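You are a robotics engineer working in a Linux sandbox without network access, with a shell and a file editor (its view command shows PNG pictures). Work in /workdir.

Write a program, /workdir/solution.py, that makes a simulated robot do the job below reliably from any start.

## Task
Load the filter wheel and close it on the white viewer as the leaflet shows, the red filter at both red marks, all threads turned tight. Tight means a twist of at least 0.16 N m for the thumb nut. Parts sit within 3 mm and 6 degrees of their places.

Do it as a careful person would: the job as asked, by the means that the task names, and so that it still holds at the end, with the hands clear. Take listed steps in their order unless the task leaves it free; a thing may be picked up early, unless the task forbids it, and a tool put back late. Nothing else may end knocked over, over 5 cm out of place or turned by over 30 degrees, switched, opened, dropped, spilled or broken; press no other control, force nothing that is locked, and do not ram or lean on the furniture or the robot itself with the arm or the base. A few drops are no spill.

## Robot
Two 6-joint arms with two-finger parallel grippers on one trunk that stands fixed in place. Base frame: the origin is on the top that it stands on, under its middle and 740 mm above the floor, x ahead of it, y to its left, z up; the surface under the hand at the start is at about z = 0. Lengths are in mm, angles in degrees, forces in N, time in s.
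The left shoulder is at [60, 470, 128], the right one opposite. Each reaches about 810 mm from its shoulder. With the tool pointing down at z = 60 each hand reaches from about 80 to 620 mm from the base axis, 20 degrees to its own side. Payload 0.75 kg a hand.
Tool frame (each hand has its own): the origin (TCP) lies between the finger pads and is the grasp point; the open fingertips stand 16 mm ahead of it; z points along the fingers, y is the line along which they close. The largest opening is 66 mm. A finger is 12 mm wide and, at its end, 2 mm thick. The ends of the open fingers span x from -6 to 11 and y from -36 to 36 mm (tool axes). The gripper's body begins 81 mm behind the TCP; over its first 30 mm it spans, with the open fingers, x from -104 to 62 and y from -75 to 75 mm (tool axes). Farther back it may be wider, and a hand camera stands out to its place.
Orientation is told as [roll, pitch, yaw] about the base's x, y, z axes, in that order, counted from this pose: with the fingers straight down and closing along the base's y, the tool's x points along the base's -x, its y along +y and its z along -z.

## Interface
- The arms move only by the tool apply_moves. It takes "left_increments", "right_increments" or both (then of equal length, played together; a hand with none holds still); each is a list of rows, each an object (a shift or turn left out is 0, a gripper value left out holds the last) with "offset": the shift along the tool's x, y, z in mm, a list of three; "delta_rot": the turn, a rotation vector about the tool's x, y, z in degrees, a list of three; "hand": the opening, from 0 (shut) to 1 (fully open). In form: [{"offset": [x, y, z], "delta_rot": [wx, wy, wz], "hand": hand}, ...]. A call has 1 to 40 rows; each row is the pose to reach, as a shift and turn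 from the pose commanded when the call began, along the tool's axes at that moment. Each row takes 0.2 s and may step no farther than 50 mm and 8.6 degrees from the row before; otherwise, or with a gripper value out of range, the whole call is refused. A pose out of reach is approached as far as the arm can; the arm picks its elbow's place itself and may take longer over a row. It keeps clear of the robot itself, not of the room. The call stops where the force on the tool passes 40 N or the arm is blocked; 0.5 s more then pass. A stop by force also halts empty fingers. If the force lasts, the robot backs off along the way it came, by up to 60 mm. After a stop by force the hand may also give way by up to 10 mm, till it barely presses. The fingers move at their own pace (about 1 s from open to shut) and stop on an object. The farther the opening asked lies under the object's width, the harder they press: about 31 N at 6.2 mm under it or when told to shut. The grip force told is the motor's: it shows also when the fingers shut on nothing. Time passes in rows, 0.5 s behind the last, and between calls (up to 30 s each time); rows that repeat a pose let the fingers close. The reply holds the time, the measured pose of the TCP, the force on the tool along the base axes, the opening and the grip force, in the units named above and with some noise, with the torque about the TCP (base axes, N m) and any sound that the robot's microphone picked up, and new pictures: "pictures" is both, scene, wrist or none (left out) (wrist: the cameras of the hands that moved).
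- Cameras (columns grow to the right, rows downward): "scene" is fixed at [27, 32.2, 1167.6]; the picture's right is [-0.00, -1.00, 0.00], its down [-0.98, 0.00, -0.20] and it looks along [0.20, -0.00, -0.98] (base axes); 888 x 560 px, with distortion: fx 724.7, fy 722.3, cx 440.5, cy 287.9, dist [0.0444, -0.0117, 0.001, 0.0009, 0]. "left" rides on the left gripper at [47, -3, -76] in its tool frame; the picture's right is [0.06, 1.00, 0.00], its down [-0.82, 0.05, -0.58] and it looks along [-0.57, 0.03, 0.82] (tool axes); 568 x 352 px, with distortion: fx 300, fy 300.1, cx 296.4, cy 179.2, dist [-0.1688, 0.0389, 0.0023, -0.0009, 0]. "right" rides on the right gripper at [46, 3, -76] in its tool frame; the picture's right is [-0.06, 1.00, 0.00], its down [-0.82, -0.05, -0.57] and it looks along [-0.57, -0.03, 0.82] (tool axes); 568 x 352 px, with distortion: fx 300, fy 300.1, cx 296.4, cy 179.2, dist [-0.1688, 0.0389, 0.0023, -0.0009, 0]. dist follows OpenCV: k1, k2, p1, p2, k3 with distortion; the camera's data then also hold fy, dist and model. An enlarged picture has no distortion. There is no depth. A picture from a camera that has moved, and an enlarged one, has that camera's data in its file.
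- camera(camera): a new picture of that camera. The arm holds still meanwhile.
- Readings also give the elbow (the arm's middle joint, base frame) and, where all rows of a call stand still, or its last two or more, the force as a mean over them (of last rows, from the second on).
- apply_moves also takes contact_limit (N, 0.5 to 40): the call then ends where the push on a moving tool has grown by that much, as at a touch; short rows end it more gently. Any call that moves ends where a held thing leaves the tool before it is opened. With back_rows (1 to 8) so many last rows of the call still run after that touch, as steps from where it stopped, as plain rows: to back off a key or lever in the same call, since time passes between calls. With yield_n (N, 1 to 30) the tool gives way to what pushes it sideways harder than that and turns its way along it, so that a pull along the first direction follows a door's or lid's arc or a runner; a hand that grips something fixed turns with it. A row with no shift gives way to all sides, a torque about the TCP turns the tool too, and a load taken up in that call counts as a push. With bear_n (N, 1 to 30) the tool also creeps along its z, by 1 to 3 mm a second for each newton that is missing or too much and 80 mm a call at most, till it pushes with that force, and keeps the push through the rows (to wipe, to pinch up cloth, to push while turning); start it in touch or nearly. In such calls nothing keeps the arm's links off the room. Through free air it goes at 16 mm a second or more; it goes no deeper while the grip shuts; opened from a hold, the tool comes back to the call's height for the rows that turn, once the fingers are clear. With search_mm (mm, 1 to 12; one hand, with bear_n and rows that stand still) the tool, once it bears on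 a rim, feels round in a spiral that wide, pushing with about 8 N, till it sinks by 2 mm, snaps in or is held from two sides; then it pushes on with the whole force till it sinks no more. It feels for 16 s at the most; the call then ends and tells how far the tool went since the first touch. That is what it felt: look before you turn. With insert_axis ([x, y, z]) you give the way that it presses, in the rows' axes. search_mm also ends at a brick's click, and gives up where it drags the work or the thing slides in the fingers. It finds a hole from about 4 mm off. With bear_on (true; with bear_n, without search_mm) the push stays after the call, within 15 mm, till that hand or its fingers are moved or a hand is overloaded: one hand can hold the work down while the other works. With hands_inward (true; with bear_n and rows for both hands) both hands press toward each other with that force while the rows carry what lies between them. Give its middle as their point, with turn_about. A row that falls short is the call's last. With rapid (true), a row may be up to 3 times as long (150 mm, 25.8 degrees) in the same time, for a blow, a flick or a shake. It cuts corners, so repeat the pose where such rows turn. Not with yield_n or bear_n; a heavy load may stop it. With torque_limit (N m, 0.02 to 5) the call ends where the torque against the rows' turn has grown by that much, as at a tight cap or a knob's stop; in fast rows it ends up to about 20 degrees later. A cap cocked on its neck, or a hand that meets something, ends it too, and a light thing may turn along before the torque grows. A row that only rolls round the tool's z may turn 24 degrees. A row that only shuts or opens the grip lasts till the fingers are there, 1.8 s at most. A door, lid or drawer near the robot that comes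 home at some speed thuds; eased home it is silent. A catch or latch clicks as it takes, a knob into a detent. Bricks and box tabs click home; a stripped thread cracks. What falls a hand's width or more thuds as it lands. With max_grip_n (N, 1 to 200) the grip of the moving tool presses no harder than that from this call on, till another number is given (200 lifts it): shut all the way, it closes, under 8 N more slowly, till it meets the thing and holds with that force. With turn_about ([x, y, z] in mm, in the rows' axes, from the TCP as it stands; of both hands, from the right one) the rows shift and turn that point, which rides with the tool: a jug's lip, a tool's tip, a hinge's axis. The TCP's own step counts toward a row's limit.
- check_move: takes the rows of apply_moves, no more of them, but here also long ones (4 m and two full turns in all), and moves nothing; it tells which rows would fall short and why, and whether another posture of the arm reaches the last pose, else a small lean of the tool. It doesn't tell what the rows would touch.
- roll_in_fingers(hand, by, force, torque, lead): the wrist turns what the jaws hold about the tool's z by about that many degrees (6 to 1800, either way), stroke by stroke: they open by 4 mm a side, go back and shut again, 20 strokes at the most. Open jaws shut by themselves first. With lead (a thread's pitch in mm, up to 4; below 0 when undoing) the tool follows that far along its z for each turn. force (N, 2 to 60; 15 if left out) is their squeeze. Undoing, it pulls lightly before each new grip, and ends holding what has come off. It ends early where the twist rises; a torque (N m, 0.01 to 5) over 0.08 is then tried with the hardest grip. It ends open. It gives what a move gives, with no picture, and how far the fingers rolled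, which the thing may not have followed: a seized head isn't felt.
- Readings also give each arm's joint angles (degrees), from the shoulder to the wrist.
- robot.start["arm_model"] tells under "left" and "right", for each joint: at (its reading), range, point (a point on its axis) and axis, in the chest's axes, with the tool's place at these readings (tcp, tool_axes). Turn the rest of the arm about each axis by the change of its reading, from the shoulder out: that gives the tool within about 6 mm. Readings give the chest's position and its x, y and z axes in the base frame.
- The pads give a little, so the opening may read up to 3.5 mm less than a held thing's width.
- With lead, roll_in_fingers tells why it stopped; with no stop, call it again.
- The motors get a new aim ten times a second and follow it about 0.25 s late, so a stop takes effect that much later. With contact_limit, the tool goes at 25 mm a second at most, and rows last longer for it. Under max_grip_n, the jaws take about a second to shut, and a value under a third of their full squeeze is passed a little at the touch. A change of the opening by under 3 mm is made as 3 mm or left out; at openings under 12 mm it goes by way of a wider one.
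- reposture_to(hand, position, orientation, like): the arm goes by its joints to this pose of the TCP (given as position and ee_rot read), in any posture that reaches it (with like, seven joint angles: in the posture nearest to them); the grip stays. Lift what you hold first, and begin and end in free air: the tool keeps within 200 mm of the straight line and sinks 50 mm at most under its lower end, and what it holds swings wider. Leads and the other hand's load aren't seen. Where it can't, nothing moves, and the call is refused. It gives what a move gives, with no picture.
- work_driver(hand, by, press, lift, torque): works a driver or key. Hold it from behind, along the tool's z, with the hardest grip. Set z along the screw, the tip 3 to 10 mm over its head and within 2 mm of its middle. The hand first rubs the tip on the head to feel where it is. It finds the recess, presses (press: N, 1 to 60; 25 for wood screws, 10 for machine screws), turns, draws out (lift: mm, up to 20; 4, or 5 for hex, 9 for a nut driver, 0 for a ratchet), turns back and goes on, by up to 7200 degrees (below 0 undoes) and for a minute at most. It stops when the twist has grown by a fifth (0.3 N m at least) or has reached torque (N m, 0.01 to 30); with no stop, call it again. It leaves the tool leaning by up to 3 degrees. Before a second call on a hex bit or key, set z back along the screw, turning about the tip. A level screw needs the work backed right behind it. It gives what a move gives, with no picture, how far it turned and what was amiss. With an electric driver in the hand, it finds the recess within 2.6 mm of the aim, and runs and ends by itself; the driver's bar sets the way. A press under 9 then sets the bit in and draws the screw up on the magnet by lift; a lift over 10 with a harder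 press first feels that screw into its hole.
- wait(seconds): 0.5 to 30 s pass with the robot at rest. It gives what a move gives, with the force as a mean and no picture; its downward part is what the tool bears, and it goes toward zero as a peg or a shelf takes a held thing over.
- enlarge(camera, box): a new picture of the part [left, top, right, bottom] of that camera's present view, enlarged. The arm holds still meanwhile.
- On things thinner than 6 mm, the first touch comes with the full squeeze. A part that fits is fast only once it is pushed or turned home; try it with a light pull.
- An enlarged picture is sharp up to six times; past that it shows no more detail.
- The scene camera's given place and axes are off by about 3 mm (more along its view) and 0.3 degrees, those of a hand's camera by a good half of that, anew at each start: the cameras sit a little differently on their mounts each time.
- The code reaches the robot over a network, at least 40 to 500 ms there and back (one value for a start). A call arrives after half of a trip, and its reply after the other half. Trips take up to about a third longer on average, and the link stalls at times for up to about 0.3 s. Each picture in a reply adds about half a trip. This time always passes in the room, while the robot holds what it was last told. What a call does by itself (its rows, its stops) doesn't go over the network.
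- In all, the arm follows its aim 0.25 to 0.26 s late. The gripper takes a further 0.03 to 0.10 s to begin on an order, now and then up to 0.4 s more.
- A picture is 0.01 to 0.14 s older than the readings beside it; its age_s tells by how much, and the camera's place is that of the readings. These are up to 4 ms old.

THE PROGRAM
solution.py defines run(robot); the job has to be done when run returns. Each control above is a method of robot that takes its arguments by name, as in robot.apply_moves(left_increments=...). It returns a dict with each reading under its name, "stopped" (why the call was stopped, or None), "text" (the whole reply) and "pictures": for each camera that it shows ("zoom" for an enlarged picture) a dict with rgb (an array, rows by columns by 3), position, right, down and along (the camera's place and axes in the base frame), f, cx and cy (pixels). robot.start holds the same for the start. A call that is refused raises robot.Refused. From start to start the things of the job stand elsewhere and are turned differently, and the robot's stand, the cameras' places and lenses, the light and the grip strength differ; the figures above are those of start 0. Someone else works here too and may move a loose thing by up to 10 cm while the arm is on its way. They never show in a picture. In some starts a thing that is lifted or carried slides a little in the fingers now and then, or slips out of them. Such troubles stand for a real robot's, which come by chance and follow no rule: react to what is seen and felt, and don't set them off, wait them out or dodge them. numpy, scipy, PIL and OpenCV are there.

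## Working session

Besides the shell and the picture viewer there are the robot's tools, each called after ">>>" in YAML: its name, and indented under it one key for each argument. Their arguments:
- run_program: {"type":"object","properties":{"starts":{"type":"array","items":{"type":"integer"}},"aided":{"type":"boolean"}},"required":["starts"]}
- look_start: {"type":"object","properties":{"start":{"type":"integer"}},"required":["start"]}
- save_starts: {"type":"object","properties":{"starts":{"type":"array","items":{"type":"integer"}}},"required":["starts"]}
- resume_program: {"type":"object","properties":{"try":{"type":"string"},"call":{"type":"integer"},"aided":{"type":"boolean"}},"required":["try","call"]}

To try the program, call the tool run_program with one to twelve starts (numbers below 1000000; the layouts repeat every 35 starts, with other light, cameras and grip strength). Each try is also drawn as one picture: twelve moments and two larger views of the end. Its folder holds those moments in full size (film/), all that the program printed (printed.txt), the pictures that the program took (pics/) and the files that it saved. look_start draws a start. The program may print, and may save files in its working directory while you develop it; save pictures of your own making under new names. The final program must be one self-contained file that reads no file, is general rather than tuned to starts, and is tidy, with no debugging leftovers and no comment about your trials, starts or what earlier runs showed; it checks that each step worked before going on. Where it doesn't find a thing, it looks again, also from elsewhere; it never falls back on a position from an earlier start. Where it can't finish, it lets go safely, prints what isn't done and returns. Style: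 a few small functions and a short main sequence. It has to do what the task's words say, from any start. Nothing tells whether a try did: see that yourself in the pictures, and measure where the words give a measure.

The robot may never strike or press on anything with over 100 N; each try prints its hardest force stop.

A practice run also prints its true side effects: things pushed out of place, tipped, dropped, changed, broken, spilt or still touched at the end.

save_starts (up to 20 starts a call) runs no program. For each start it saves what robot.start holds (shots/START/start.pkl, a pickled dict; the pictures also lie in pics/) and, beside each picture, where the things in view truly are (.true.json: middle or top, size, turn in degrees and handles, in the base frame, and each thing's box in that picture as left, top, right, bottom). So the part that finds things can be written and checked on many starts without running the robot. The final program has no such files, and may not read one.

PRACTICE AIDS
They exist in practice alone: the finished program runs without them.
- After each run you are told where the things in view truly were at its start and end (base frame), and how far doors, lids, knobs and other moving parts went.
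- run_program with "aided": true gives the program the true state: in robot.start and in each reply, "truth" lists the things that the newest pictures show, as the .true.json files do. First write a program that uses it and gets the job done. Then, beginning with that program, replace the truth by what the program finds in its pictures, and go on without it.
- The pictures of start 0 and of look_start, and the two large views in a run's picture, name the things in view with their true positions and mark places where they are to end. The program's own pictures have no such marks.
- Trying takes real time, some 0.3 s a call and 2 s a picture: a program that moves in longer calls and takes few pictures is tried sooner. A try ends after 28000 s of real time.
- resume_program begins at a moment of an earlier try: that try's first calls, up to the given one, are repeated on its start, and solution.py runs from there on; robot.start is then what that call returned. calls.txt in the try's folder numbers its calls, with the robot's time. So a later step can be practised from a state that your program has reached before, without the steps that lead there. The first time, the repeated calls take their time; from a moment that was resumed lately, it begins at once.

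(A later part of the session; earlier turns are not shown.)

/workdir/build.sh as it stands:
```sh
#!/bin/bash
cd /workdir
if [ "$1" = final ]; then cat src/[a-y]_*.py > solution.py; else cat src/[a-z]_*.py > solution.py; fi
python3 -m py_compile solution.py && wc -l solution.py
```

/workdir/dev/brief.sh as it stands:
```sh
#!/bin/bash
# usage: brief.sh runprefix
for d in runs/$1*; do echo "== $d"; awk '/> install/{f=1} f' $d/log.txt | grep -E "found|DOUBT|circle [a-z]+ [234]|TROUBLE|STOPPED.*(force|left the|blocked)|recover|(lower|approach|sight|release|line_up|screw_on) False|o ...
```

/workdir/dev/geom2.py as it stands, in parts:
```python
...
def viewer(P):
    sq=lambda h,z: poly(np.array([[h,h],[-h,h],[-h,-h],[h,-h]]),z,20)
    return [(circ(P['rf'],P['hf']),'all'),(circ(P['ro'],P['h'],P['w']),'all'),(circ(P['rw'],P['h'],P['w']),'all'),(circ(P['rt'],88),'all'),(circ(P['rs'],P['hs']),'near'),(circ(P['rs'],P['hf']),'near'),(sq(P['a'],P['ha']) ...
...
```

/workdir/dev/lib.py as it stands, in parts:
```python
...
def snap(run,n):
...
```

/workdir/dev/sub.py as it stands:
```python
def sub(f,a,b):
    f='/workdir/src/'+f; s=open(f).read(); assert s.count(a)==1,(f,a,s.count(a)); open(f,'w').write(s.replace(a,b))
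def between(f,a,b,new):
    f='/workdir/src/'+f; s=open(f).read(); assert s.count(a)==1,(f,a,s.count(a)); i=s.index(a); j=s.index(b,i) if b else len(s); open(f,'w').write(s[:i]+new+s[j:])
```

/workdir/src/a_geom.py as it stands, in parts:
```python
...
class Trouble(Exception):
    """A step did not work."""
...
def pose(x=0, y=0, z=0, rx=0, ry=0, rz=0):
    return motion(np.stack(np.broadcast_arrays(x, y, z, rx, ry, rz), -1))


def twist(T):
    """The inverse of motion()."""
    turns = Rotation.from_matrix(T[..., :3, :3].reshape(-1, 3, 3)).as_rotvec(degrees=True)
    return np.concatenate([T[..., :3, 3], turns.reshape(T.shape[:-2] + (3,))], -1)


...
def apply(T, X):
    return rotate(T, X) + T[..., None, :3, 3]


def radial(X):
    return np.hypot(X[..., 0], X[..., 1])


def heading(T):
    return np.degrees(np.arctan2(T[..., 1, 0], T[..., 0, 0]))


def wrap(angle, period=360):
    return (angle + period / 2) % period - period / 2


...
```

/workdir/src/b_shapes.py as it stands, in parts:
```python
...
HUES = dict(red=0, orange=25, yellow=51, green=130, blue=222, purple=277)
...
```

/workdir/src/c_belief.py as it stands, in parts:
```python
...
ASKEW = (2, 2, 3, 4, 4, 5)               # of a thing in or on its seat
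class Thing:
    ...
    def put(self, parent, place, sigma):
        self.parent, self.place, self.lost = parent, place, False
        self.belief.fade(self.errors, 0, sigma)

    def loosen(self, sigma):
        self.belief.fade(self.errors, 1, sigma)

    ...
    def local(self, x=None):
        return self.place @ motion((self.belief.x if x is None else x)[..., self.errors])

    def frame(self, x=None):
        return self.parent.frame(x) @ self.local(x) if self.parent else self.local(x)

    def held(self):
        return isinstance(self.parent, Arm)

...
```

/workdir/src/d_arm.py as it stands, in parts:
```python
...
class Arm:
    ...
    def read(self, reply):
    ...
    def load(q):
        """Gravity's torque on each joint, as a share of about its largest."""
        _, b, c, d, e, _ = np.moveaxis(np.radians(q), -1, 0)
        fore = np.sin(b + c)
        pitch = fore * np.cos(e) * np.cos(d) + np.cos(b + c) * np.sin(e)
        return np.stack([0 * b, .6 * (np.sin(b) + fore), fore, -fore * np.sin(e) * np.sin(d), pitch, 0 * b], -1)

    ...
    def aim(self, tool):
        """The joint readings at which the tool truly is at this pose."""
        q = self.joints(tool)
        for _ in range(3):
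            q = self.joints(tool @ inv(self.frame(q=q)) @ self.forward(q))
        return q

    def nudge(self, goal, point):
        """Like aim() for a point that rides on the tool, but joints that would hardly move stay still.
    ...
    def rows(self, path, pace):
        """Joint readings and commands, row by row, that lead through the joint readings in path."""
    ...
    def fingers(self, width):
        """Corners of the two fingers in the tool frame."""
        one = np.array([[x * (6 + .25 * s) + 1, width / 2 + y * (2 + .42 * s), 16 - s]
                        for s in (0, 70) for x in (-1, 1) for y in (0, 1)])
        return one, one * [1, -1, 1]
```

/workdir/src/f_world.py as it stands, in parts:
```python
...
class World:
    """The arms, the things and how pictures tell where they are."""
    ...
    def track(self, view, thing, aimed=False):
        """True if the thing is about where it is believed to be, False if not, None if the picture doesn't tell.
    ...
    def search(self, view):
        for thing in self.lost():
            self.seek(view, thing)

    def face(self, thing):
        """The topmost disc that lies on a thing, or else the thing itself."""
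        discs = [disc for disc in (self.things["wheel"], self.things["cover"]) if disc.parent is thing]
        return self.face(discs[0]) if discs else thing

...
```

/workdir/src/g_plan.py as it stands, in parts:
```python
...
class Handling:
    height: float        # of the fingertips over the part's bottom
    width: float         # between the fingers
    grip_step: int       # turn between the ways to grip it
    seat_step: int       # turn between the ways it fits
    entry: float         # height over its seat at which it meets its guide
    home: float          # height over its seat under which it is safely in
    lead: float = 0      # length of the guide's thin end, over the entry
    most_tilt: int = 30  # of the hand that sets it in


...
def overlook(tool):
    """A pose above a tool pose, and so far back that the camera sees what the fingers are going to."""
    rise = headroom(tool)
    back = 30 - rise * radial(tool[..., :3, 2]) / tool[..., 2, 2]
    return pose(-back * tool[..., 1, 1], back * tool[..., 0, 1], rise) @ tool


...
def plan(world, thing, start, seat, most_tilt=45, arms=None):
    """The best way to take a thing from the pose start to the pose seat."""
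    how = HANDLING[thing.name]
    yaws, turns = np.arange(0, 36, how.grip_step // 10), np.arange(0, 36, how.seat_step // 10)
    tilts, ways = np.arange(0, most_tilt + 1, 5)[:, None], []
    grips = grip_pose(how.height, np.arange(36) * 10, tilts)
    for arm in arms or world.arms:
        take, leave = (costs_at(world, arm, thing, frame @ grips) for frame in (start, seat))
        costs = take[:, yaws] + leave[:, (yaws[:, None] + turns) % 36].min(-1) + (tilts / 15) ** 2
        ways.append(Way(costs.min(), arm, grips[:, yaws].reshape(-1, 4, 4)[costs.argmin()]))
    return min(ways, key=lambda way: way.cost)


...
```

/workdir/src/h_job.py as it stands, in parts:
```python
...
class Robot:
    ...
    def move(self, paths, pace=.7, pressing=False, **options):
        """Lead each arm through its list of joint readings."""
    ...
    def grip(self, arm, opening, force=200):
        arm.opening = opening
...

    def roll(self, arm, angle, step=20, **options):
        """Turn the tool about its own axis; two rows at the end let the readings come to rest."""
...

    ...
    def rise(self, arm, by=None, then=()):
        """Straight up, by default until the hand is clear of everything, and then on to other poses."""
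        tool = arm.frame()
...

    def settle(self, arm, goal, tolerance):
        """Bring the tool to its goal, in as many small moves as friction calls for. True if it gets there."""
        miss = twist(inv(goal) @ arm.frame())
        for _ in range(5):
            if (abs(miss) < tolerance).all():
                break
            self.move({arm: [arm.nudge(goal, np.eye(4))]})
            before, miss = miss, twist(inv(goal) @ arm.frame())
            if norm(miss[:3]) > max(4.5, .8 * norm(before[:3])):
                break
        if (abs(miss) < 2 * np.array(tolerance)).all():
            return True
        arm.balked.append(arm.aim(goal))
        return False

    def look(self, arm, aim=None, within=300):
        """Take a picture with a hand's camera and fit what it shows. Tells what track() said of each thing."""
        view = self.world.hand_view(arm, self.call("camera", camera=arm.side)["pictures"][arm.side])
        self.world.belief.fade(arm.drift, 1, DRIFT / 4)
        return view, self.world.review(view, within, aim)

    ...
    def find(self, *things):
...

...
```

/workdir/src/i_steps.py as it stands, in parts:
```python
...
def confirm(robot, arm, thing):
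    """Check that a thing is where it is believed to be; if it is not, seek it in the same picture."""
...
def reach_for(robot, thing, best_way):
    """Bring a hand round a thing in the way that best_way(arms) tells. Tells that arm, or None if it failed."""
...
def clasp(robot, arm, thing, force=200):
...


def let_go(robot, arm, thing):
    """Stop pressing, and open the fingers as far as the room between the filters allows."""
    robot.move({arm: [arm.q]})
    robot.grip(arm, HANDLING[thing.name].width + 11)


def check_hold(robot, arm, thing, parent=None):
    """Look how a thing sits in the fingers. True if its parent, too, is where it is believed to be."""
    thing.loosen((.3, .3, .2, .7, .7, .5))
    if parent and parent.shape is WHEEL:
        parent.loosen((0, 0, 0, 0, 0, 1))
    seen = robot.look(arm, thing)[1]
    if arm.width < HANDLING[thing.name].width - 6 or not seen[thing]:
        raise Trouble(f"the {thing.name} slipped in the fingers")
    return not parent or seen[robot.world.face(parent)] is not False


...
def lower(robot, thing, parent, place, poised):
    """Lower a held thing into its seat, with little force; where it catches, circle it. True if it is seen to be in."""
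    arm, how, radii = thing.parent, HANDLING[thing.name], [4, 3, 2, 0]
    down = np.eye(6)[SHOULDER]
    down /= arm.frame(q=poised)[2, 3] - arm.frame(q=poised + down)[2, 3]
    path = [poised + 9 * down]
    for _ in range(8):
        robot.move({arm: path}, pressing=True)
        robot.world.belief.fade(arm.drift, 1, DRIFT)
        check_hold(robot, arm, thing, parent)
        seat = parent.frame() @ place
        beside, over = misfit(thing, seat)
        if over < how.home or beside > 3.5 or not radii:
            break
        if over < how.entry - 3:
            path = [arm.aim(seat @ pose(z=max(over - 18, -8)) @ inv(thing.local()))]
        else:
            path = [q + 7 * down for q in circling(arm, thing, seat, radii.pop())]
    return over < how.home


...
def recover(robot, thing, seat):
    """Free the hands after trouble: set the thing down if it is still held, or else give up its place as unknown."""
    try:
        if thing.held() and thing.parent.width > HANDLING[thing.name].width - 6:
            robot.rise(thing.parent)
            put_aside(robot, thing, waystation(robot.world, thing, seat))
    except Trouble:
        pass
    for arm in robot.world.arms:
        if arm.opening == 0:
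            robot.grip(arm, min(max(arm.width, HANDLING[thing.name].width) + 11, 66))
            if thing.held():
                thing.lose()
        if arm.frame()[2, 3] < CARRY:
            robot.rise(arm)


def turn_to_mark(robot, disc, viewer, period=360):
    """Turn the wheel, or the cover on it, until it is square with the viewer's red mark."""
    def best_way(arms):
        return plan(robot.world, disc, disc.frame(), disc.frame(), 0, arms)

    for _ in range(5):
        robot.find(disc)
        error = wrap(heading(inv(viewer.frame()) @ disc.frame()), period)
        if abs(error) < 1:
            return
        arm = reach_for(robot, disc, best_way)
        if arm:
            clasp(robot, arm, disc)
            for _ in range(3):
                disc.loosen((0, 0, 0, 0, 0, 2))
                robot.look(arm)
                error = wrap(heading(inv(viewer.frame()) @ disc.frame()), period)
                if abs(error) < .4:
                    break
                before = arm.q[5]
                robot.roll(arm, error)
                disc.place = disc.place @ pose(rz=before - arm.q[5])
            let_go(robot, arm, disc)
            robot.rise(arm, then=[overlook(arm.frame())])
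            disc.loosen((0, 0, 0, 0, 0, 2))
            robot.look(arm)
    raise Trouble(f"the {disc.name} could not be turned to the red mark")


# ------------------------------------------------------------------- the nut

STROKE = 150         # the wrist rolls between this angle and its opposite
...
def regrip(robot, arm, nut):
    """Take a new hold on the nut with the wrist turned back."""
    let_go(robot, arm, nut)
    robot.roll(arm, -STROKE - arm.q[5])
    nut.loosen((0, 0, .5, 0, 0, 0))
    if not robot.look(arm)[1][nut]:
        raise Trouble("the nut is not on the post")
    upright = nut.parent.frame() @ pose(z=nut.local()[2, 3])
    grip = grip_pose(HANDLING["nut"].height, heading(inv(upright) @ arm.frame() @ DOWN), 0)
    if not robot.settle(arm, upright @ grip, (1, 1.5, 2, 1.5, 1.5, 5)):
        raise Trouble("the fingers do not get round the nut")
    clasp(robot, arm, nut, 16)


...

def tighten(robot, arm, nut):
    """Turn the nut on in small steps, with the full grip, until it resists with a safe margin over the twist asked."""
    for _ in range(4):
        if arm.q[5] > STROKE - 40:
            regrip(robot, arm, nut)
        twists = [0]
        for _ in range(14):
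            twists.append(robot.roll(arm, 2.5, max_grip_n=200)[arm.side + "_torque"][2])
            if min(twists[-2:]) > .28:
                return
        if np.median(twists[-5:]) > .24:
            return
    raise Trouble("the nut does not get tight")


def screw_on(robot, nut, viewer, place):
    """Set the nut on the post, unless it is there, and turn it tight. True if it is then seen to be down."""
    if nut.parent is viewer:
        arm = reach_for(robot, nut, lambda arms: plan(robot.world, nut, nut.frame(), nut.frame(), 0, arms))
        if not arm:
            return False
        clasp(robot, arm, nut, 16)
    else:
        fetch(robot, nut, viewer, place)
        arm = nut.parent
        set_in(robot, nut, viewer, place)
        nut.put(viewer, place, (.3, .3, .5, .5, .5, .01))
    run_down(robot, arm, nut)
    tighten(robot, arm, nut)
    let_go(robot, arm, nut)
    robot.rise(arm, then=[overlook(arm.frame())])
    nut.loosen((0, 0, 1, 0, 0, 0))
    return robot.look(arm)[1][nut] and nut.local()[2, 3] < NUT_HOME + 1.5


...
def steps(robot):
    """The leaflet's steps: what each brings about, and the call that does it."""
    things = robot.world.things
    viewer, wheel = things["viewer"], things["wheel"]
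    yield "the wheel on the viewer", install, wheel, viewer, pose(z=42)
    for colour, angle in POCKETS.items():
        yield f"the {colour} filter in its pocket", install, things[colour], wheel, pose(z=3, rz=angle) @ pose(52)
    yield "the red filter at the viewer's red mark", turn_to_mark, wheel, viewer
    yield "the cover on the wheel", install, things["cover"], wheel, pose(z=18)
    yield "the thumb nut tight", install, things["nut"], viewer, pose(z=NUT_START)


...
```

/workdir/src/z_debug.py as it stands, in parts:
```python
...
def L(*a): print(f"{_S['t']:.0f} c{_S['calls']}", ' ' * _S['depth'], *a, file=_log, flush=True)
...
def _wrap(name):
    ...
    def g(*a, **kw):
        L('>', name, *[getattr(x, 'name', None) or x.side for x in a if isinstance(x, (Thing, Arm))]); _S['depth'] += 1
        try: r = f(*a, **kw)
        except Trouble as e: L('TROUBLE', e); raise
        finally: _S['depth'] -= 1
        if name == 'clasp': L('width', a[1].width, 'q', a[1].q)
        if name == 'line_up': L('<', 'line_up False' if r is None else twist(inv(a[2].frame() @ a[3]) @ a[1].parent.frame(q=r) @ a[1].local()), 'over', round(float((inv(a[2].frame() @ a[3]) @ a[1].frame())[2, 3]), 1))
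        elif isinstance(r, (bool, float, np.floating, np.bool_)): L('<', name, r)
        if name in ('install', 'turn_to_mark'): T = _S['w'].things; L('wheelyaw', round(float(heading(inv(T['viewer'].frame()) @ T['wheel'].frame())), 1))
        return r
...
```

View /workdir/tmp/a.png

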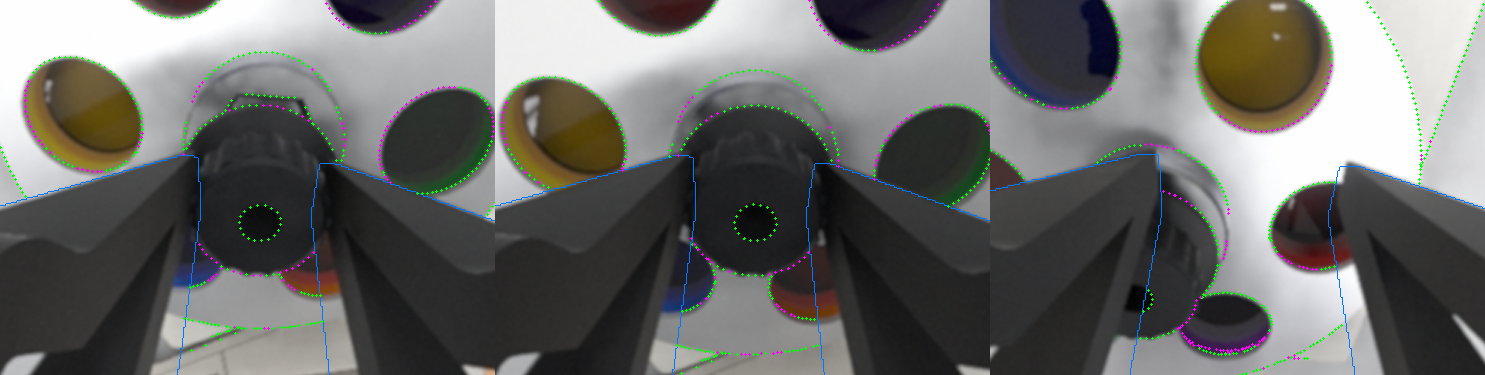

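```bash
cd /workdir; python3 - <<'E'
exec(open('dev/sub.py').read())
between('h_job.py',"    def settle(","    def look(",'''    def settle(self, arm, goal, tolerance):
        """Bring the tool to its goal, in as many small moves as friction calls for. True if it gets there."""
        for _ in range(5):
            if (abs(twist(inv(goal) @ arm.frame())) < tolerance).all():
                return True
            self.move({arm: [arm.nudge(goal, np.eye(4))]})
        if (abs(twist(inv(goal) @ arm.frame())) < 2 * np.array(tolerance)).all():
            return True
        arm.balked.append(arm.aim(goal))
        return False

''')
between('g_plan.py',"    lead: float = 0 ","CARRY =",'''    play: float = 3.5    # how far beside its seat it may seem to be when it is in
    lead: float = 0      # length of the guide's thin end, over the entry
    most_tilt: int = 30  # of the hand that sets it in
    leeway: float = 11   # by how much the fingers open to let it go


HANDLING = dict(wheel=Handling(15, 28, 60, 360, 33, 6, lead=12), cover=Handling(8.5, 44, 10, 60, 11, 5, leeway=20),
                nut=Handling(8, 30, 10, 10, 2.5, 1.4, play=1.4, most_tilt=0, leeway=30),
                **{colour: Handling(9.5, 40, 10, 10, 5, 3.5) for colour in HUES})
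''')
between('i_steps.py',"def let_go(","def check_hold(",'''def let_go(robot, arm, thing):
    """Stop pressing, and open the fingers."""
    how = HANDLING[thing.name]
    robot.move({arm: [arm.q]})
    robot.grip(arm, how.width + how.leeway)


''')
sub('i_steps.py',"    return over < how.home\n","    return over < how.home and beside < how.play\n")
sub('i_steps.py',"(1, 1.5, 2, 1.5, 1.5, 5)","(1, 1.5, 2.5, 1.5, 1.5, 5)")
between('i_steps.py',"def turn_to_mark(","# ------------------------------------------------------------------- the nut",'''def turn_to_mark(robot, disc, viewer, period, tolerance):
    """Turn the wheel, or the cover on it, until it is square with the viewer's red mark."""
    def best_way(arms):
        return plan(robot.world, disc, disc.frame(), disc.frame(), 0, arms)

    def error():
        return wrap(heading(inv(viewer.frame()) @ disc.frame()), period)

    for attempt in range(6):
        robot.find(disc)
        if abs(error()) < tolerance + .2 * attempt:
            return
        try:
            arm = reach_for(robot, disc, best_way)
            if not arm:
                continue
            clasp(robot, arm, disc)
            for _ in range(3):
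                disc.loosen((0, 0, 0, 0, 0, 2))
                robot.look(arm, disc)
                if abs(error()) < .4:
                    break
                before = arm.q[5]
                robot.roll(arm, error())
                disc.place = disc.place @ pose(rz=before - arm.q[5])
            let_go(robot, arm, disc)
            robot.rise(arm, then=[overlook(arm.frame())])
            disc.loosen((0, 0, 0, 0, 0, 2))
            confirm(robot, arm, disc)
        except Trouble:
            recover(robot, disc, disc.frame())
    raise Trouble(f"the {disc.name} could not be turned to the red mark")


''')
between('i_steps.py',"def tighten(","def screw_on(",'''def tighten(robot, arm, nut):
    """Turn the nut on in small steps, with the full grip, until it resists with a safe margin over the twist asked."""
    for _ in range(4):
        if arm.q[5] > STROKE - 40:
            regrip(robot, arm, nut)
        twists = [0]
        for _ in range(14):
            twists.append(robot.roll(arm, 2.5, max_grip_n=200)[arm.side + "_torque"][2])
            if min(twists[-2:]) > .28:
                return
        if np.median(twists[-5:]) > .24:
            return
    if max(twists) < .13:
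        # It spins freely beside the thread, so it counts as a loose part again.
        nut.put(None, nut.frame(), ASKEW)
    raise Trouble("the nut does not get tight")


''')
sub('i_steps.py',"turn_to_mark, wheel, viewer\n","turn_to_mark, wheel, viewer, 360, 1\n")
sub('i_steps.py','''    yield "the thumb nut tight"''','''    yield "the covered wheel at the red mark", turn_to_mark, things["cover"], viewer, 60, 1.3
    yield "the thumb nut tight"''')
sub('i_steps.py',"min(max(arm.width, HANDLING[thing.name].width) + 11, 66)","min(max(arm.width, how.width) + how.leeway, 66)")
sub('i_steps.py',"    try:\n        if thing.held() and thing.parent.width > HANDLING[thing.name].width - 6:","    how = HANDLING[thing.name]\n    try:\n        if thing.held() and thing.parent.width > how.width - 6:")
sub('z_debug.py',"if name in ('install', 'turn_to_mark'): T = _S['w'].things; L('wheelyaw', round(float(heading(inv(T['viewer'].frame()) @ T['wheel'].frame())), 1))","if name in ('install', 'turn_to_mark'): T = _S['w'].things; L('wheelyaw', round(float(wrap(heading(inv(T['viewer'].frame()) @ _S['w'].face(T['wheel']).frame()), 60)), 1))")
E
./build.sh; grep -n "balked" src/*.py | head
```

```text
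1455 solution.py
src/d_arm.py:29:        self.balked = []     # joint readings that it failed to reach
src/g_plan.py:98:    for balked in arm.balked:
src/g_plan.py:99:        costs += 15 * np.exp(-(((q - balked) / [10, 10, 15, 25, 15, 30]) ** 2).sum(-1))
src/h_job.py:88:        arm.balked.append(arm.aim(goal))
```

```bash
cd /workdir; cat > dev/an22.py <<'E'
exec(open('/workdir/dev/lib.py').read())
import re
w=World(pickle.load(open('/workdir/shots/0/start.pkl','rb'))); rows={}
for run in sorted(glob.glob('/workdir/runs/'+sys.argv[1]+'_*')):
    L=open(run+'/log.txt').read().split('\n')
    for i,l in enumerate(L):
        m=re.search(r'> pick_up \w+ (\w+)',l)
        if not m: continue
        vs=[int(k[1]) for x in L[i:i+40] for k in [re.search(r' v(\d+) ',x)] if k]
        if not vs: continue
        ww,v=snap(run.split('/')[-1],vs[0]); t=ww.things[m[1]]
        if not t.held(): continue
        ww.track(v,t,True); G=inv(t.local()); tilt=np.degrees(np.arcsin(G[2,0])); tip=apply(G,np.array([[min(abs(tilt),30)/10,0,16.]]))[0]
        rows.setdefault('filter' if m[1] in HUES else m[1],[]).append((tip[2],radial(tip),run[-2:]+m[1][:3]))
for k,r in rows.items():
    a=np.array([x[:2] for x in r]); print(k,len(r),'z',a[:,0].mean().round(1),a[:,0].std().round(1),[(round(x[0],1),x[2]) for x in sorted(r)[:2]+sorted(r)[-3:]],'off',np.sort(a[:,1])[-3:],[x for x in r if x[2]=='64red'])
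E
python3 dev/an22.py 024 | sed 's/np.float64//g'
```

```text
wheel 12 z 14.5 0.7 [((13.6), '85whe'), ((13.7), '58whe'), ((15.4), '63whe'), ((15.5), '60whe'), ((15.7), '59whe')] off [1.67 1.8  2.26] []
filter 75 z 9.0 0.9 [((7.0), '63gre'), ((7.0), '61blu'), ((10.3), '88pur'), ((10.4), '63pur'), ((11.1), '61red')] off [1.65 1.67 1.7 ] [((8.713506247548098), (1.046401192809013), '64red'), ((8.545859819939562), (1.5435030668053995), '64red')]
cover 12 z 8.2 0.8 [((6.6), '57cov'), ((7.5), '64cov'), ((9.1), '62cov'), ((9.3), '83cov'), ((9.4), '60cov')] off [1.21 1.39 1.95] []
nut 16 z 7.7 1.0 [((5.7), '59nut'), ((6.1), '85nut'), ((8.6), '60nut'), ((8.8), '57nut'), ((9.2), '85nut')] off [1.32 1.4  1.56] []
```

>>> run_program:
  starts: [65,66,67,68,69,70,71,72,74,75,78,92]

```text
start 65: the program ran to its end; ended at 611 s after 426 calls; force stops 0; side effects: none; picture: runs/026_start65/film.png
truly, at the start (base frame, mm): filter viewer middle [352.0, -19.0, 44.0], turned 81.0 degrees; filter wheel middle [383.0, 199.0, 15.0], turned -81.0 degrees; yellow filter middle [240.0, 276.0, 8.0], turned -104.0 degrees; blue filter middle [319.0, 392.0, 8.0], turned -161.0 degrees; orange filter middle [454.0, -477.0, 8.0], turned -128.0 degrees; green filter middle [256.0, -169.0, 8.0], turned -157.0 degrees; purple filter middle [162.0, -243.0, 8.0], turned 18.0 degrees; wheel cover middle [381.0, -311.0, 8.0], turned -96.0 degrees; thumb nut middle [233.0, 340.0, 9.0], turned -11.0 degrees; leaflet middle [589.0, -84.0, 133.0], turned -90.0 degrees
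truly, at the end (base frame, mm): filter viewer middle [352.0, -19.0, 44.0], turned 81.0 degrees; filter wheel middle [352.0, -18.0, 57.0], turned 80.0 degrees; red filter middle [403.0, -27.0, 53.0], turned -104.0 degrees; yellow filter middle [385.0, 21.0, 53.0], turned -43.0 degrees; blue filter middle [334.0, 30.0, 53.0], turned 162.0 degrees; orange filter middle [301.0, -9.0, 53.0], turned 1.0 degrees; green filter middle [318.0, -58.0, 53.0], turned -162.0 degrees; purple filter middle [369.0, -67.0, 53.0], turned -10.0 degrees; wheel cover middle [352.0, -18.0, 68.0], turned -39.0 degrees; thumb nut middle [352.0, -19.0, 86.0], turned -21.0 degrees

start 66: the program ran to its end; ended at 549 s after 389 calls; force stops 0; side effects: none; picture: runs/026_start66/film.png
truly, at the start (base frame, mm): filter viewer middle [284.0, 51.0, 44.0], turned 7.0 degrees; filter wheel middle [307.0, 247.0, 15.0], turned -91.0 degrees; red filter middle [193.0, -347.0, 8.0], turned 94.0 degrees; yellow filter middle [13.0, 207.0, 8.0], turned -158.0 degrees; blue filter middle [169.0, 325.0, 8.0], turned 99.0 degrees; orange filter middle [261.0, -406.0, 8.0], turned 174.0 degrees; green filter middle [117.0, -103.0, 8.0], turned -14.0 degrees; purple filter middle [127.0, -232.0, 8.0], turned -167.0 degrees; wheel cover middle [297.0, -174.0, 8.0], turned -6.0 degrees; thumb nut middle [422.0, 400.0, 9.0], turned 145.0 degrees; leaflet middle [539.0, -12.0, 133.0], turned -89.0 degrees
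truly, at the end (base frame, mm): filter viewer middle [284.0, 51.0, 44.0], turned 7.0 degrees; filter wheel middle [285.0, 51.0, 57.0], turned 7.0 degrees; red filter middle [291.0, 0.0, 53.0], turned 120.0 degrees; yellow filter middle [332.0, 31.0, 53.0], turned -79.0 degrees; blue filter middle [326.0, 83.0, 53.0], turned 49.0 degrees; orange filter middle [278.0, 103.0, 53.0], turned 4.0 degrees; green filter middle [236.0, 71.0, 53.0], turned -52.0 degrees; purple filter middle [243.0, 20.0, 53.0], turned -128.0 degrees; wheel cover middle [285.0, 51.0, 68.0], turned 7.0 degrees; thumb nut middle [284.0, 51.0, 86.0], turned 100.0 degrees

start 67: the program ran to its end; ended at 564 s after 413 calls; force stops 0; side effects: none; picture: runs/026_start67/film.png
truly, at the start (base frame, mm): filter viewer middle [326.0, -43.0, 44.0], turned 120.0 degrees; filter wheel middle [375.0, 194.0, 15.0], turned 162.0 degrees; red filter middle [241.0, -457.0, 8.0], turned 21.0 degrees; yellow filter middle [130.0, 213.0, 8.0], turned -36.0 degrees; blue filter middle [343.0, 444.0, 8.0], turned 5.0 degrees; orange filter middle [454.0, -490.0, 8.0], turned -38.0 degrees; green filter middle [161.0, -183.0, 8.0], turned 16.0 degrees; purple filter middle [148.0, -263.0, 8.0], turned -149.0 degrees; wheel cover middle [338.0, -323.0, 8.0], turned -92.0 degrees; thumb nut middle [97.0, 37.0, 9.0], turned 9.0 degrees; leaflet middle [601.0, -103.0, 133.0], turned -89.0 degrees
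truly, at the end (base frame, mm): filter viewer middle [326.0, -43.0, 44.0], turned 120.0 degrees; filter wheel middle [326.0, -43.0, 57.0], turned 120.0 degrees; red filter middle [371.0, -17.0, 53.0], turned 36.0 degrees; yellow filter middle [327.0, 9.0, 53.0], turned 30.0 degrees; blue filter middle [281.0, -17.0, 53.0], turned -54.0 degrees; orange filter middle [282.0, -69.0, 53.0], turned 17.0 degrees; green filter middle [326.0, -95.0, 53.0], turned 15.0 degrees; purple filter middle [371.0, -69.0, 53.0], turned -154.0 degrees; wheel cover middle [326.0, -43.0, 68.0], turned -60.0 degrees; thumb nut middle [326.0, -43.0, 86.0], turned -131.0 degrees

start 68: the program ran to its end; ended at 658 s after 375 calls; force stops 0; side effects: none; picture: runs/026_start68/film.png
truly, at the start (base frame, mm): filter viewer middle [373.0, -9.0, 44.0], turned 89.0 degrees; filter wheel middle [271.0, 224.0, 15.0], turned -86.0 degrees; red filter middle [273.0, -466.0, 8.0], turned -19.0 degrees; yellow filter middle [136.0, 342.0, 8.0], turned 43.0 degrees; blue filter middle [474.0, 273.0, 8.0], turned -166.0 degrees; orange filter middle [539.0, -437.0, 8.0], turned -38.0 degrees; green filter middle [155.0, -169.0, 8.0], turned -8.0 degrees; purple filter middle [234.0, -330.0, 8.0], turned -125.0 degrees; wheel cover middle [404.0, -212.0, 8.0], turned 176.0 degrees; thumb nut middle [466.0, 145.0, 9.0], turned -15.0 degrees; leaflet middle [614.0, -50.0, 133.0], turned -90.0 degrees
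truly, at the end (base frame, mm): filter viewer middle [372.0, -12.0, 44.0], turned 89.0 degrees; filter wheel middle [372.0, -12.0, 57.0], turned 89.0 degrees; red filter middle [424.0, -13.0, 53.0], turned 21.0 degrees; yellow filter middle [398.0, 32.0, 53.0], turned -23.0 degrees; blue filter middle [347.0, 33.0, 53.0], turned 170.0 degrees; orange filter middle [320.0, -11.0, 53.0], turned -53.0 degrees; green filter middle [345.0, -57.0, 53.0], turned -100.0 degrees; purple filter middle [397.0, -57.0, 53.0], turned -93.0 degrees; wheel cover middle [372.0, -12.0, 68.0], turned -151.0 degrees; thumb nut middle [372.0, -12.0, 86.0], turned -26.0 degrees

start 69: the program ran to its end; ended at 757 s after 512 calls; force stops 0; side effects: none; picture: runs/026_start69/film.png
truly, at the start (base frame, mm): filter viewer middle [351.0, -35.0, 44.0], turned 102.0 degrees; filter wheel middle [343.0, 186.0, 15.0], turned -165.0 degrees; red filter middle [259.0, -479.0, 8.0], turned 79.0 degrees; yellow filter middle [109.0, 292.0, 8.0], turned -29.0 degrees; blue filter middle [185.0, 271.0, 8.0], turned 175.0 degrees; orange filter middle [324.0, -486.0, 8.0], turned 13.0 degrees; green filter middle [140.0, -70.0, 8.0], turned 145.0 degrees; purple filter middle [256.0, -363.0, 8.0], turned -142.0 degrees; wheel cover middle [394.0, -305.0, 8.0], turned -103.0 degrees; thumb nut middle [211.0, 172.0, 9.0], turned -101.0 degrees; leaflet middle [585.0, 50.0, 133.0], turned -87.0 degrees
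truly, at the end (base frame, mm): filter viewer middle [374.0, -2.0, 44.0], turned 106.0 degrees; filter wheel middle [374.0, -3.0, 57.0], turned 106.0 degrees; red filter middle [424.0, 11.0, 53.0], turned 128.0 degrees; yellow filter middle [387.0, 47.0, 53.0], turned 96.0 degrees; blue filter middle [337.0, 33.0, 53.0], turned -178.0 degrees; orange filter middle [324.0, -17.0, 53.0], turned 30.0 degrees; green filter middle [361.0, -53.0, 53.0], turned 80.0 degrees; purple filter middle [411.0, -39.0, 53.0], turned -77.0 degrees; wheel cover middle [374.0, -3.0, 68.0], turned -74.0 degrees; thumb nut middle [374.0, -2.0, 86.0], turned -155.0 degrees
Stopped, as the nut could not be put in its place. Not done: the thumb nut tight

start 70: the program ran to its end; ended at 610 s after 394 calls; force stops 0; side effects: none; picture: runs/026_start70/film.png
truly, at the start (base frame, mm): filter viewer middle [326.0, 8.0, 44.0], turned -80.0 degrees; filter wheel middle [310.0, 292.0, 15.0], turned -167.0 degrees; red filter middle [190.0, -374.0, 8.0], turned 99.0 degrees; yellow filter middle [199.0, 488.0, 8.0], turned 144.0 degrees; blue filter middle [492.0, 466.0, 8.0], turned 153.0 degrees; orange filter middle [283.0, -437.0, 8.0], turned 3.0 degrees; green filter middle [241.0, -189.0, 8.0], turned -147.0 degrees; purple filter middle [69.0, -227.0, 8.0], turned 26.0 degrees; wheel cover middle [400.0, -238.0, 8.0], turned -68.0 degrees; thumb nut middle [472.0, 99.0, 9.0], turned 164.0 degrees; leaflet middle [614.0, 50.0, 133.0], turned -90.0 degrees
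truly, at the end (base frame, mm): filter viewer middle [326.0, 8.0, 44.0], turned -80.0 degrees; filter wheel middle [326.0, 8.0, 57.0], turned -80.0 degrees; red filter middle [275.0, -1.0, 53.0], turned 68.0 degrees; yellow filter middle [308.0, -41.0, 53.0], turned -139.0 degrees; blue filter middle [360.0, -32.0, 53.0], turned 100.0 degrees; orange filter middle [377.0, 17.0, 53.0], turned 53.0 degrees; green filter middle [344.0, 57.0, 53.0], turned -151.0 degrees; purple filter middle [292.0, 48.0, 53.0], turned -37.0 degrees; wheel cover middle [326.0, 8.0, 68.0], turned -20.0 degrees; thumb nut middle [326.0, 8.0, 86.0], turned -157.0 degrees; aperture ring middle [270.0, -880.0, 9.0], turned -90.0 degrees; large lens cell middle [390.0, -860.0, 10.0], turned -90.0 degrees

start 71: the program ran to its end; ended at 752 s after 395 calls; force stops 0; side effects: none; picture: runs/026_start71/film.png
truly, at the start (base frame, mm): filter viewer middle [377.0, -48.0, 44.0], turned 121.0 degrees; filter wheel middle [356.0, 241.0, 15.0], turned -110.0 degrees; red filter middle [227.0, -416.0, 8.0], turned -169.0 degrees; yellow filter middle [120.0, 249.0, 8.0], turned -6.0 degrees; blue filter middle [398.0, 461.0, 8.0], turned 18.0 degrees; orange filter middle [380.0, -481.0, 8.0], turned 12.0 degrees; green filter middle [58.0, -80.0, 8.0], turned -168.0 degrees; purple filter middle [172.0, -287.0, 8.0], turned 2.0 degrees; wheel cover middle [383.0, -323.0, 8.0], turned -85.0 degrees; thumb nut middle [224.0, -213.0, 9.0], turned 164.0 degrees; leaflet middle [614.0, -50.0, 133.0], turned -90.0 degrees
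truly, at the end (base frame, mm): filter viewer middle [377.0, -48.0, 44.0], turned 120.0 degrees; filter wheel middle [377.0, -48.0, 57.0], turned 121.0 degrees; red filter middle [421.0, -21.0, 53.0], turned -128.0 degrees; yellow filter middle [376.0, 4.0, 53.0], turned 97.0 degrees; blue filter middle [332.0, -23.0, 53.0], turned -41.0 degrees; orange filter middle [332.0, -75.0, 53.0], turned 44.0 degrees; green filter middle [378.0, -100.0, 53.0], turned 99.0 degrees; purple filter middle [423.0, -73.0, 53.0], turned 54.0 degrees; wheel cover middle [377.0, -48.0, 68.0], turned -59.0 degrees; thumb nut middle [377.0, -48.0, 86.0], turned 174.0 degrees

start 72: the program ran to its end; ended at 628 s after 427 calls; force stops 0; side effects: none; picture: runs/026_start72/film.png
truly, at the start (base frame, mm): filter viewer middle [332.0, 2.0, 44.0], turned -82.0 degrees; filter wheel middle [302.0, 215.0, 15.0], turned 164.0 degrees; red filter middle [428.0, -476.0, 8.0], turned -153.0 degrees; yellow filter middle [163.0, 342.0, 8.0], turned -151.0 degrees; blue filter middle [258.0, 376.0, 8.0], turned 83.0 degrees; orange filter middle [590.0, -326.0, 8.0], turned 143.0 degrees; green filter middle [189.0, -126.0, 8.0], turned 79.0 degrees; purple filter middle [158.0, -220.0, 8.0], turned -132.0 degrees; wheel cover middle [398.0, -256.0, 8.0], turned 160.0 degrees; thumb nut middle [444.0, 239.0, 9.0], turned -173.0 degrees; leaflet middle [614.0, 0.0, 133.0], turned -90.0 degrees
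truly, at the end (base frame, mm): filter viewer middle [331.0, 4.0, 44.0], turned -83.0 degrees; filter wheel middle [332.0, 4.0, 57.0], turned -83.0 degrees; red filter middle [280.0, -3.0, 53.0], turned -153.0 degrees; yellow filter middle [312.0, -44.0, 53.0], turned 51.0 degrees; blue filter middle [363.0, -37.0, 53.0], turned 41.0 degrees; orange filter middle [383.0, 10.0, 53.0], turned -166.0 degrees; green filter middle [351.0, 52.0, 53.0], turned 39.0 degrees; purple filter middle [300.0, 45.0, 53.0], turned 164.0 degrees; wheel cover middle [332.0, 4.0, 68.0], turned -143.0 degrees; thumb nut middle [331.0, 4.0, 86.0], turned 171.0 degrees

start 74: the program ran to its end; ended at 360 s after 168 calls; force stops 0; side effects: none; picture: runs/026_start74/film.png
truly, at the start (base frame, mm): filter viewer middle [285.0, 24.0, 44.0], turned -87.0 degrees; filter wheel middle [329.0, 223.0, 15.0], turned 94.0 degrees; red filter middle [42.0, -285.0, 8.0], turned 142.0 degrees; yellow filter middle [16.0, 139.0, 8.0], turned -111.0 degrees; blue filter middle [97.0, 297.0, 8.0], turned -5.0 degrees; orange filter middle [394.0, -424.0, 8.0], turned -45.0 degrees; green filter middle [234.0, -187.0, 8.0], turned 24.0 degrees; purple filter middle [237.0, -289.0, 8.0], turned -96.0 degrees; wheel cover middle [359.0, -215.0, 8.0], turned 91.0 degrees; thumb nut middle [430.0, 49.0, 9.0], turned -93.0 degrees; leaflet middle [564.0, 0.0, 133.0], turned -90.0 degrees
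truly, at the end (base frame, mm): filter viewer middle [208.0, 43.0, 44.0], turned -89.0 degrees; filter wheel middle [208.0, 43.0, 57.0], turned -89.0 degrees; red filter middle [42.0, -285.0, 8.0], turned 142.0 degrees; yellow filter middle [16.0, 139.0, 8.0], turned -111.0 degrees; blue filter middle [234.0, -2.0, 53.0], turned 100.0 degrees; orange filter middle [394.0, -424.0, 8.0], turned -45.0 degrees; green filter middle [234.0, -187.0, 8.0], turned 24.0 degrees; purple filter middle [237.0, -289.0, 8.0], turned -96.0 degrees; wheel cover middle [359.0, -215.0, 8.0], turned 91.0 degrees; thumb nut middle [430.0, 49.0, 9.0], turned -93.0 degrees; large lens cell middle [340.0, -910.0, 10.0], turned -90.0 degrees
Stopped, as the yellow could not be put in its place. Not done: the yellow filter in its pocket, the red filter in its pocket, the purple filter in its pocket, the green filter in its pocket, the orange filter in its pocket, the red filter at the viewer's red mark, the cover on the wheel, the covered wheel at the red mark, the thumb nut tight

start 75: the program ran to its end; ended at 752 s after 389 calls; force stops 0; side effects: none; picture: runs/026_start75/film.png
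truly, at the start (base frame, mm): filter viewer middle [276.0, -7.0, 44.0], turned -7.0 degrees; filter wheel middle [241.0, 248.0, 15.0], turned 124.0 degrees; red filter middle [108.0, -338.0, 8.0], turned -107.0 degrees; yellow filter middle [209.0, 429.0, 8.0], turned 156.0 degrees; blue filter middle [475.0, 307.0, 8.0], turned -99.0 degrees; orange filter middle [343.0, -448.0, 8.0], turned -42.0 degrees; green filter middle [120.0, -173.0, 8.0], turned 112.0 degrees; purple filter middle [23.0, -112.0, 8.0], turned -59.0 degrees; wheel cover middle [313.0, -249.0, 8.0], turned -153.0 degrees; thumb nut middle [405.0, 244.0, 9.0], turned -2.0 degrees; leaflet middle [564.0, 0.0, 133.0], turned -90.0 degrees
truly, at the end (base frame, mm): filter viewer middle [276.0, -7.0, 44.0], turned -7.0 degrees; filter wheel middle [276.0, -7.0, 57.0], turned -8.0 degrees; red filter middle [269.0, -58.0, 53.0], turned 111.0 degrees; yellow filter middle [317.0, -38.0, 53.0], turned -58.0 degrees; blue filter middle [324.0, 13.0, 53.0], turned -141.0 degrees; orange filter middle [283.0, 45.0, 53.0], turned -6.0 degrees; green filter middle [235.0, 25.0, 53.0], turned 75.0 degrees; purple filter middle [228.0, -26.0, 53.0], turned -140.0 degrees; wheel cover middle [276.0, -6.0, 68.0], turned -128.0 degrees; thumb nut middle [276.0, -7.0, 86.0], turned -14.0 degrees; light switch rocker middle [686.0, 650.0, 403.0], turned to 7.0 degrees (shut -7.0, open 7.0)
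truly, parts that move: light switch rocker turns from -7 (shut) to 7 (open) degrees: 7 at the start, 7 to 7 on the way, 7 at the end

start 78: the program ran to its end; ended at 582 s after 373 calls; force stops 0; side effects: none; picture: runs/026_start78/film.png
truly, at the start (base frame, mm): filter viewer middle [319.0, -42.0, 44.0], turned 81.0 degrees; filter wheel middle [319.0, 205.0, 15.0], turned -76.0 degrees; red filter middle [173.0, -375.0, 8.0], turned 87.0 degrees; yellow filter middle [178.0, 376.0, 8.0], turned -114.0 degrees; blue filter middle [294.0, 415.0, 8.0], turned -2.0 degrees; orange filter middle [366.0, -457.0, 8.0], turned -48.0 degrees; green filter middle [135.0, -199.0, 8.0], turned 105.0 degrees; purple filter middle [166.0, -302.0, 8.0], turned -83.0 degrees; wheel cover middle [365.0, -268.0, 8.0], turned 28.0 degrees; thumb nut middle [155.0, 147.0, 9.0], turned 62.0 degrees; leaflet middle [584.0, 66.0, 133.0], turned -91.0 degrees
truly, at the end (base frame, mm): filter viewer middle [318.0, -45.0, 44.0], turned 81.0 degrees; filter wheel middle [318.0, -44.0, 57.0], turned 80.0 degrees; red filter middle [369.0, -53.0, 53.0], turned -82.0 degrees; yellow filter middle [351.0, -4.0, 53.0], turned 18.0 degrees; blue filter middle [300.0, 5.0, 53.0], turned -45.0 degrees; orange filter middle [267.0, -35.0, 53.0], turned 73.0 degrees; green filter middle [285.0, -84.0, 53.0], turned 38.0 degrees; purple filter middle [335.0, -93.0, 53.0], turned -69.0 degrees; wheel cover middle [318.0, -44.0, 68.0], turned 80.0 degrees; thumb nut middle [318.0, -45.0, 86.0], turned -49.0 degrees

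start 92: the program ran to its end; ended at 662 s after 358 calls; force stops 0; side effects: none; picture: runs/026_start92/film.png
truly, at the start (base frame, mm): filter viewer middle [373.0, 11.0, 44.0], turned -111.0 degrees; filter wheel middle [361.0, 223.0, 15.0], turned -94.0 degrees; red filter middle [284.0, -386.0, 8.0], turned -162.0 degrees; yellow filter middle [118.0, 348.0, 8.0], turned 84.0 degrees; blue filter middle [393.0, 465.0, 8.0], turned 166.0 degrees; orange filter middle [403.0, -508.0, 8.0], turned -164.0 degrees; green filter middle [122.0, -176.0, 8.0], turned -102.0 degrees; purple filter middle [188.0, -114.0, 8.0], turned 167.0 degrees; wheel cover middle [470.0, -320.0, 8.0], turned 14.0 degrees; thumb nut middle [498.0, 381.0, 9.0], turned -127.0 degrees; leaflet middle [610.0, 58.0, 133.0], turned -88.0 degrees
truly, at the end (base frame, mm): filter viewer middle [373.0, 11.0, 44.0], turned -111.0 degrees; filter wheel middle [373.0, 10.0, 57.0], turned -110.0 degrees; red filter middle [324.0, 28.0, 53.0], turned -62.0 degrees; yellow filter middle [333.0, -24.0, 53.0], turned -176.0 degrees; blue filter middle [382.0, -41.0, 53.0], turned 107.0 degrees; orange filter middle [422.0, -7.0, 53.0], turned -135.0 degrees; green filter middle [413.0, 44.0, 53.0], turned 118.0 degrees; purple filter middle [364.0, 61.0, 53.0], turned 126.0 degrees; wheel cover middle [373.0, 10.0, 68.0], turned 70.0 degrees; thumb nut middle [373.0, 11.0, 86.0], turned 171.0 degrees
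```

```bash
cd /workdir; cp solution.py wip/sol_026.py; dev/brief.sh 026 62 20 | sed 's/TEXT \(left\|right\) hand out of reach[^|]*/oor/g'
```

```text
== runs/026_start65
83 c50 circle wheel 2|199 c154 circle red 2|202 c156 circle red 3|352 c289 circle cover 2|382 c318 > waystation nut
-0.2 -1.8 -1.2 -4.6 -6.2 -5.7 -5.7 0.4 1.7 0.2 -0.1
== runs/026_start66
79 c50 circle wheel 2|110 c81 > waystation yellow|171 c129 circle yellow 2|236 c186 circle purple 2
0.2 1.0 -3.3 -3.5 -3.3 -6.3 -6.7 0.1 0.1 0.1 -0.0
== runs/026_start67
81 c50 circle wheel 2|84 c52 circle wheel 3|122 c90 circle blue 2|239 c200 v76 found green [ 196.9 -178.3 0. ] 1|241 c201 < approach False|244 c203 DOUBT right|244 c203 v77 found green [ 245.2 -151.3 -0. ] -6|244 c203 < sight False|250 c207 DOUBT right|250 c207 v79 found green [ 237.4 -163.7 -0. ] -11|252 c208 < approach False|360 c318 > waystation nut
0.1 -1.1 -2.3 -2.0 -3.3 -4.0 -4.9 0.2 -0.2 -0.2 -0.2
== runs/026_start68
99 c44 circle wheel 2|402 c260 circle cover 2|405 c262 circle cover 3|414 c268 > waystation nut
-0.5 -1.0 -0.5 3.7 3.3 4.6 4.4 0.3 0.8 0.8 0.5
== runs/026_start69
224 c173 circle green 2|227 c175 circle green 3|230 c177 circle green 4|233 c179 < lower False|246 c190 circle green 2|249 c192 circle green 3|252 c194 circle green 4|256 c196 < lower False|264 c205 circle green 2|267 c207 circle green 3|270 c209 circle green 4|273 c211 < lower False|283 c222 circle green 2|286 c224 circle green 3|289 c226 circle green 4|292 c228 < lower False|295 c229 > recover green|296 c230 > waystation green|416 c336 > waystation nut|440 c347 TROUBLE the fingers did not close on the nut
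-0.6 -0.6 0.3 0.1 0.1 0.1 0.6 0.6 2.7 0.1
== runs/026_start70
71 c45 circle wheel 2|116 c84 circle blue 2|119 c86 circle blue 3|127 c92 > waystation yellow
-0.5 0.9 -0.9 -4.0 -6.7 -9.2 -9.6 -0.4 -1.7 -0.4 -0.2
== runs/026_start71
126 c57 circle wheel 2|130 c59 circle wheel 3|272 c144 circle red 2|326 c176 > waystation green|541 c303 < line_up False over 9.5
-0.4 -1.6 -1.9 -1.6 -1.5 -2.8 -3.3 -0.1 0.6 0.6 0.8
== runs/026_start72
172 c127 circle yellow 2|220 c162 v68 found purple [ 148.9 -173.5 0. ] -6|222 c163 < approach False|225 c165 DOUBT right|225 c165 < sight False|234 c167 v70 found purple [ 142.5 -134.3 -0. ] -3|245 c170 DOUBT right|245 c170 < sight False|254 c172 v72 found purple [ 142.3 -133.2 -0. ] -5|265 c175 DOUBT right|265 c175 < sight False|274 c177 v74 found purple [ 142.5 -131.7 -0. ] -9|288 c182 DOUBT right|288 c182 v76 found purple [ 141.9 -133. -0. ] -14|290 c183 < approach False|343 c236 circle green 2
-0.3 -0.3 -3.2 -1.7 -0.5 -1.0 -1.9 0.3 0.1 0.1 0.0
== runs/026_start74
29 c5 < sight False|37 c7 v3 found viewer [205.3 39. -0. ] -179|90 c29 < line_up False over 48.0|180 c95 > waystation yellow|212 c107 > recover yellow|212 c107 > waystation yellow|242 c119 > recover yellow|242 c119 > waystation yellow|270 c131 > recover yellow|270 c131 > waystation yellow|296 c143 > recover yellow|296 c143 > waystation yellow|324 c155 > recover yellow|324 c155 > waystation yellow|350 c167 > recover yellow|350 c167 TROUBLE the yellow could not be put in its place
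0.1 -0.4
== runs/026_start75
234 c130 > waystation red|322 c171 > waystation purple
0.2 2.9 3.1 2.5 3.2 6.0 6.9 -0.3 -0.6 -0.6 -0.8
== runs/026_start78
87 c47 circle wheel 2|90 c49 circle wheel 3|93 c51 circle wheel 4|96 c53 < lower False|105 c64 circle wheel 2|360 c268 circle cover 2|368 c274 > waystation nut
-0.2 0.1 0.6 0.3 0.9 -0.0 -1.1 -0.1 -0.8 -0.8 -0.7
== runs/026_start92
136 c78 > waystation yellow|340 c201 circle green 2|489 c288 < line_up False over 9.3
-0.2 2.4 5.8 7.8 9.9 11.7 11.8 0.2 0.9 0.9 0.8
```

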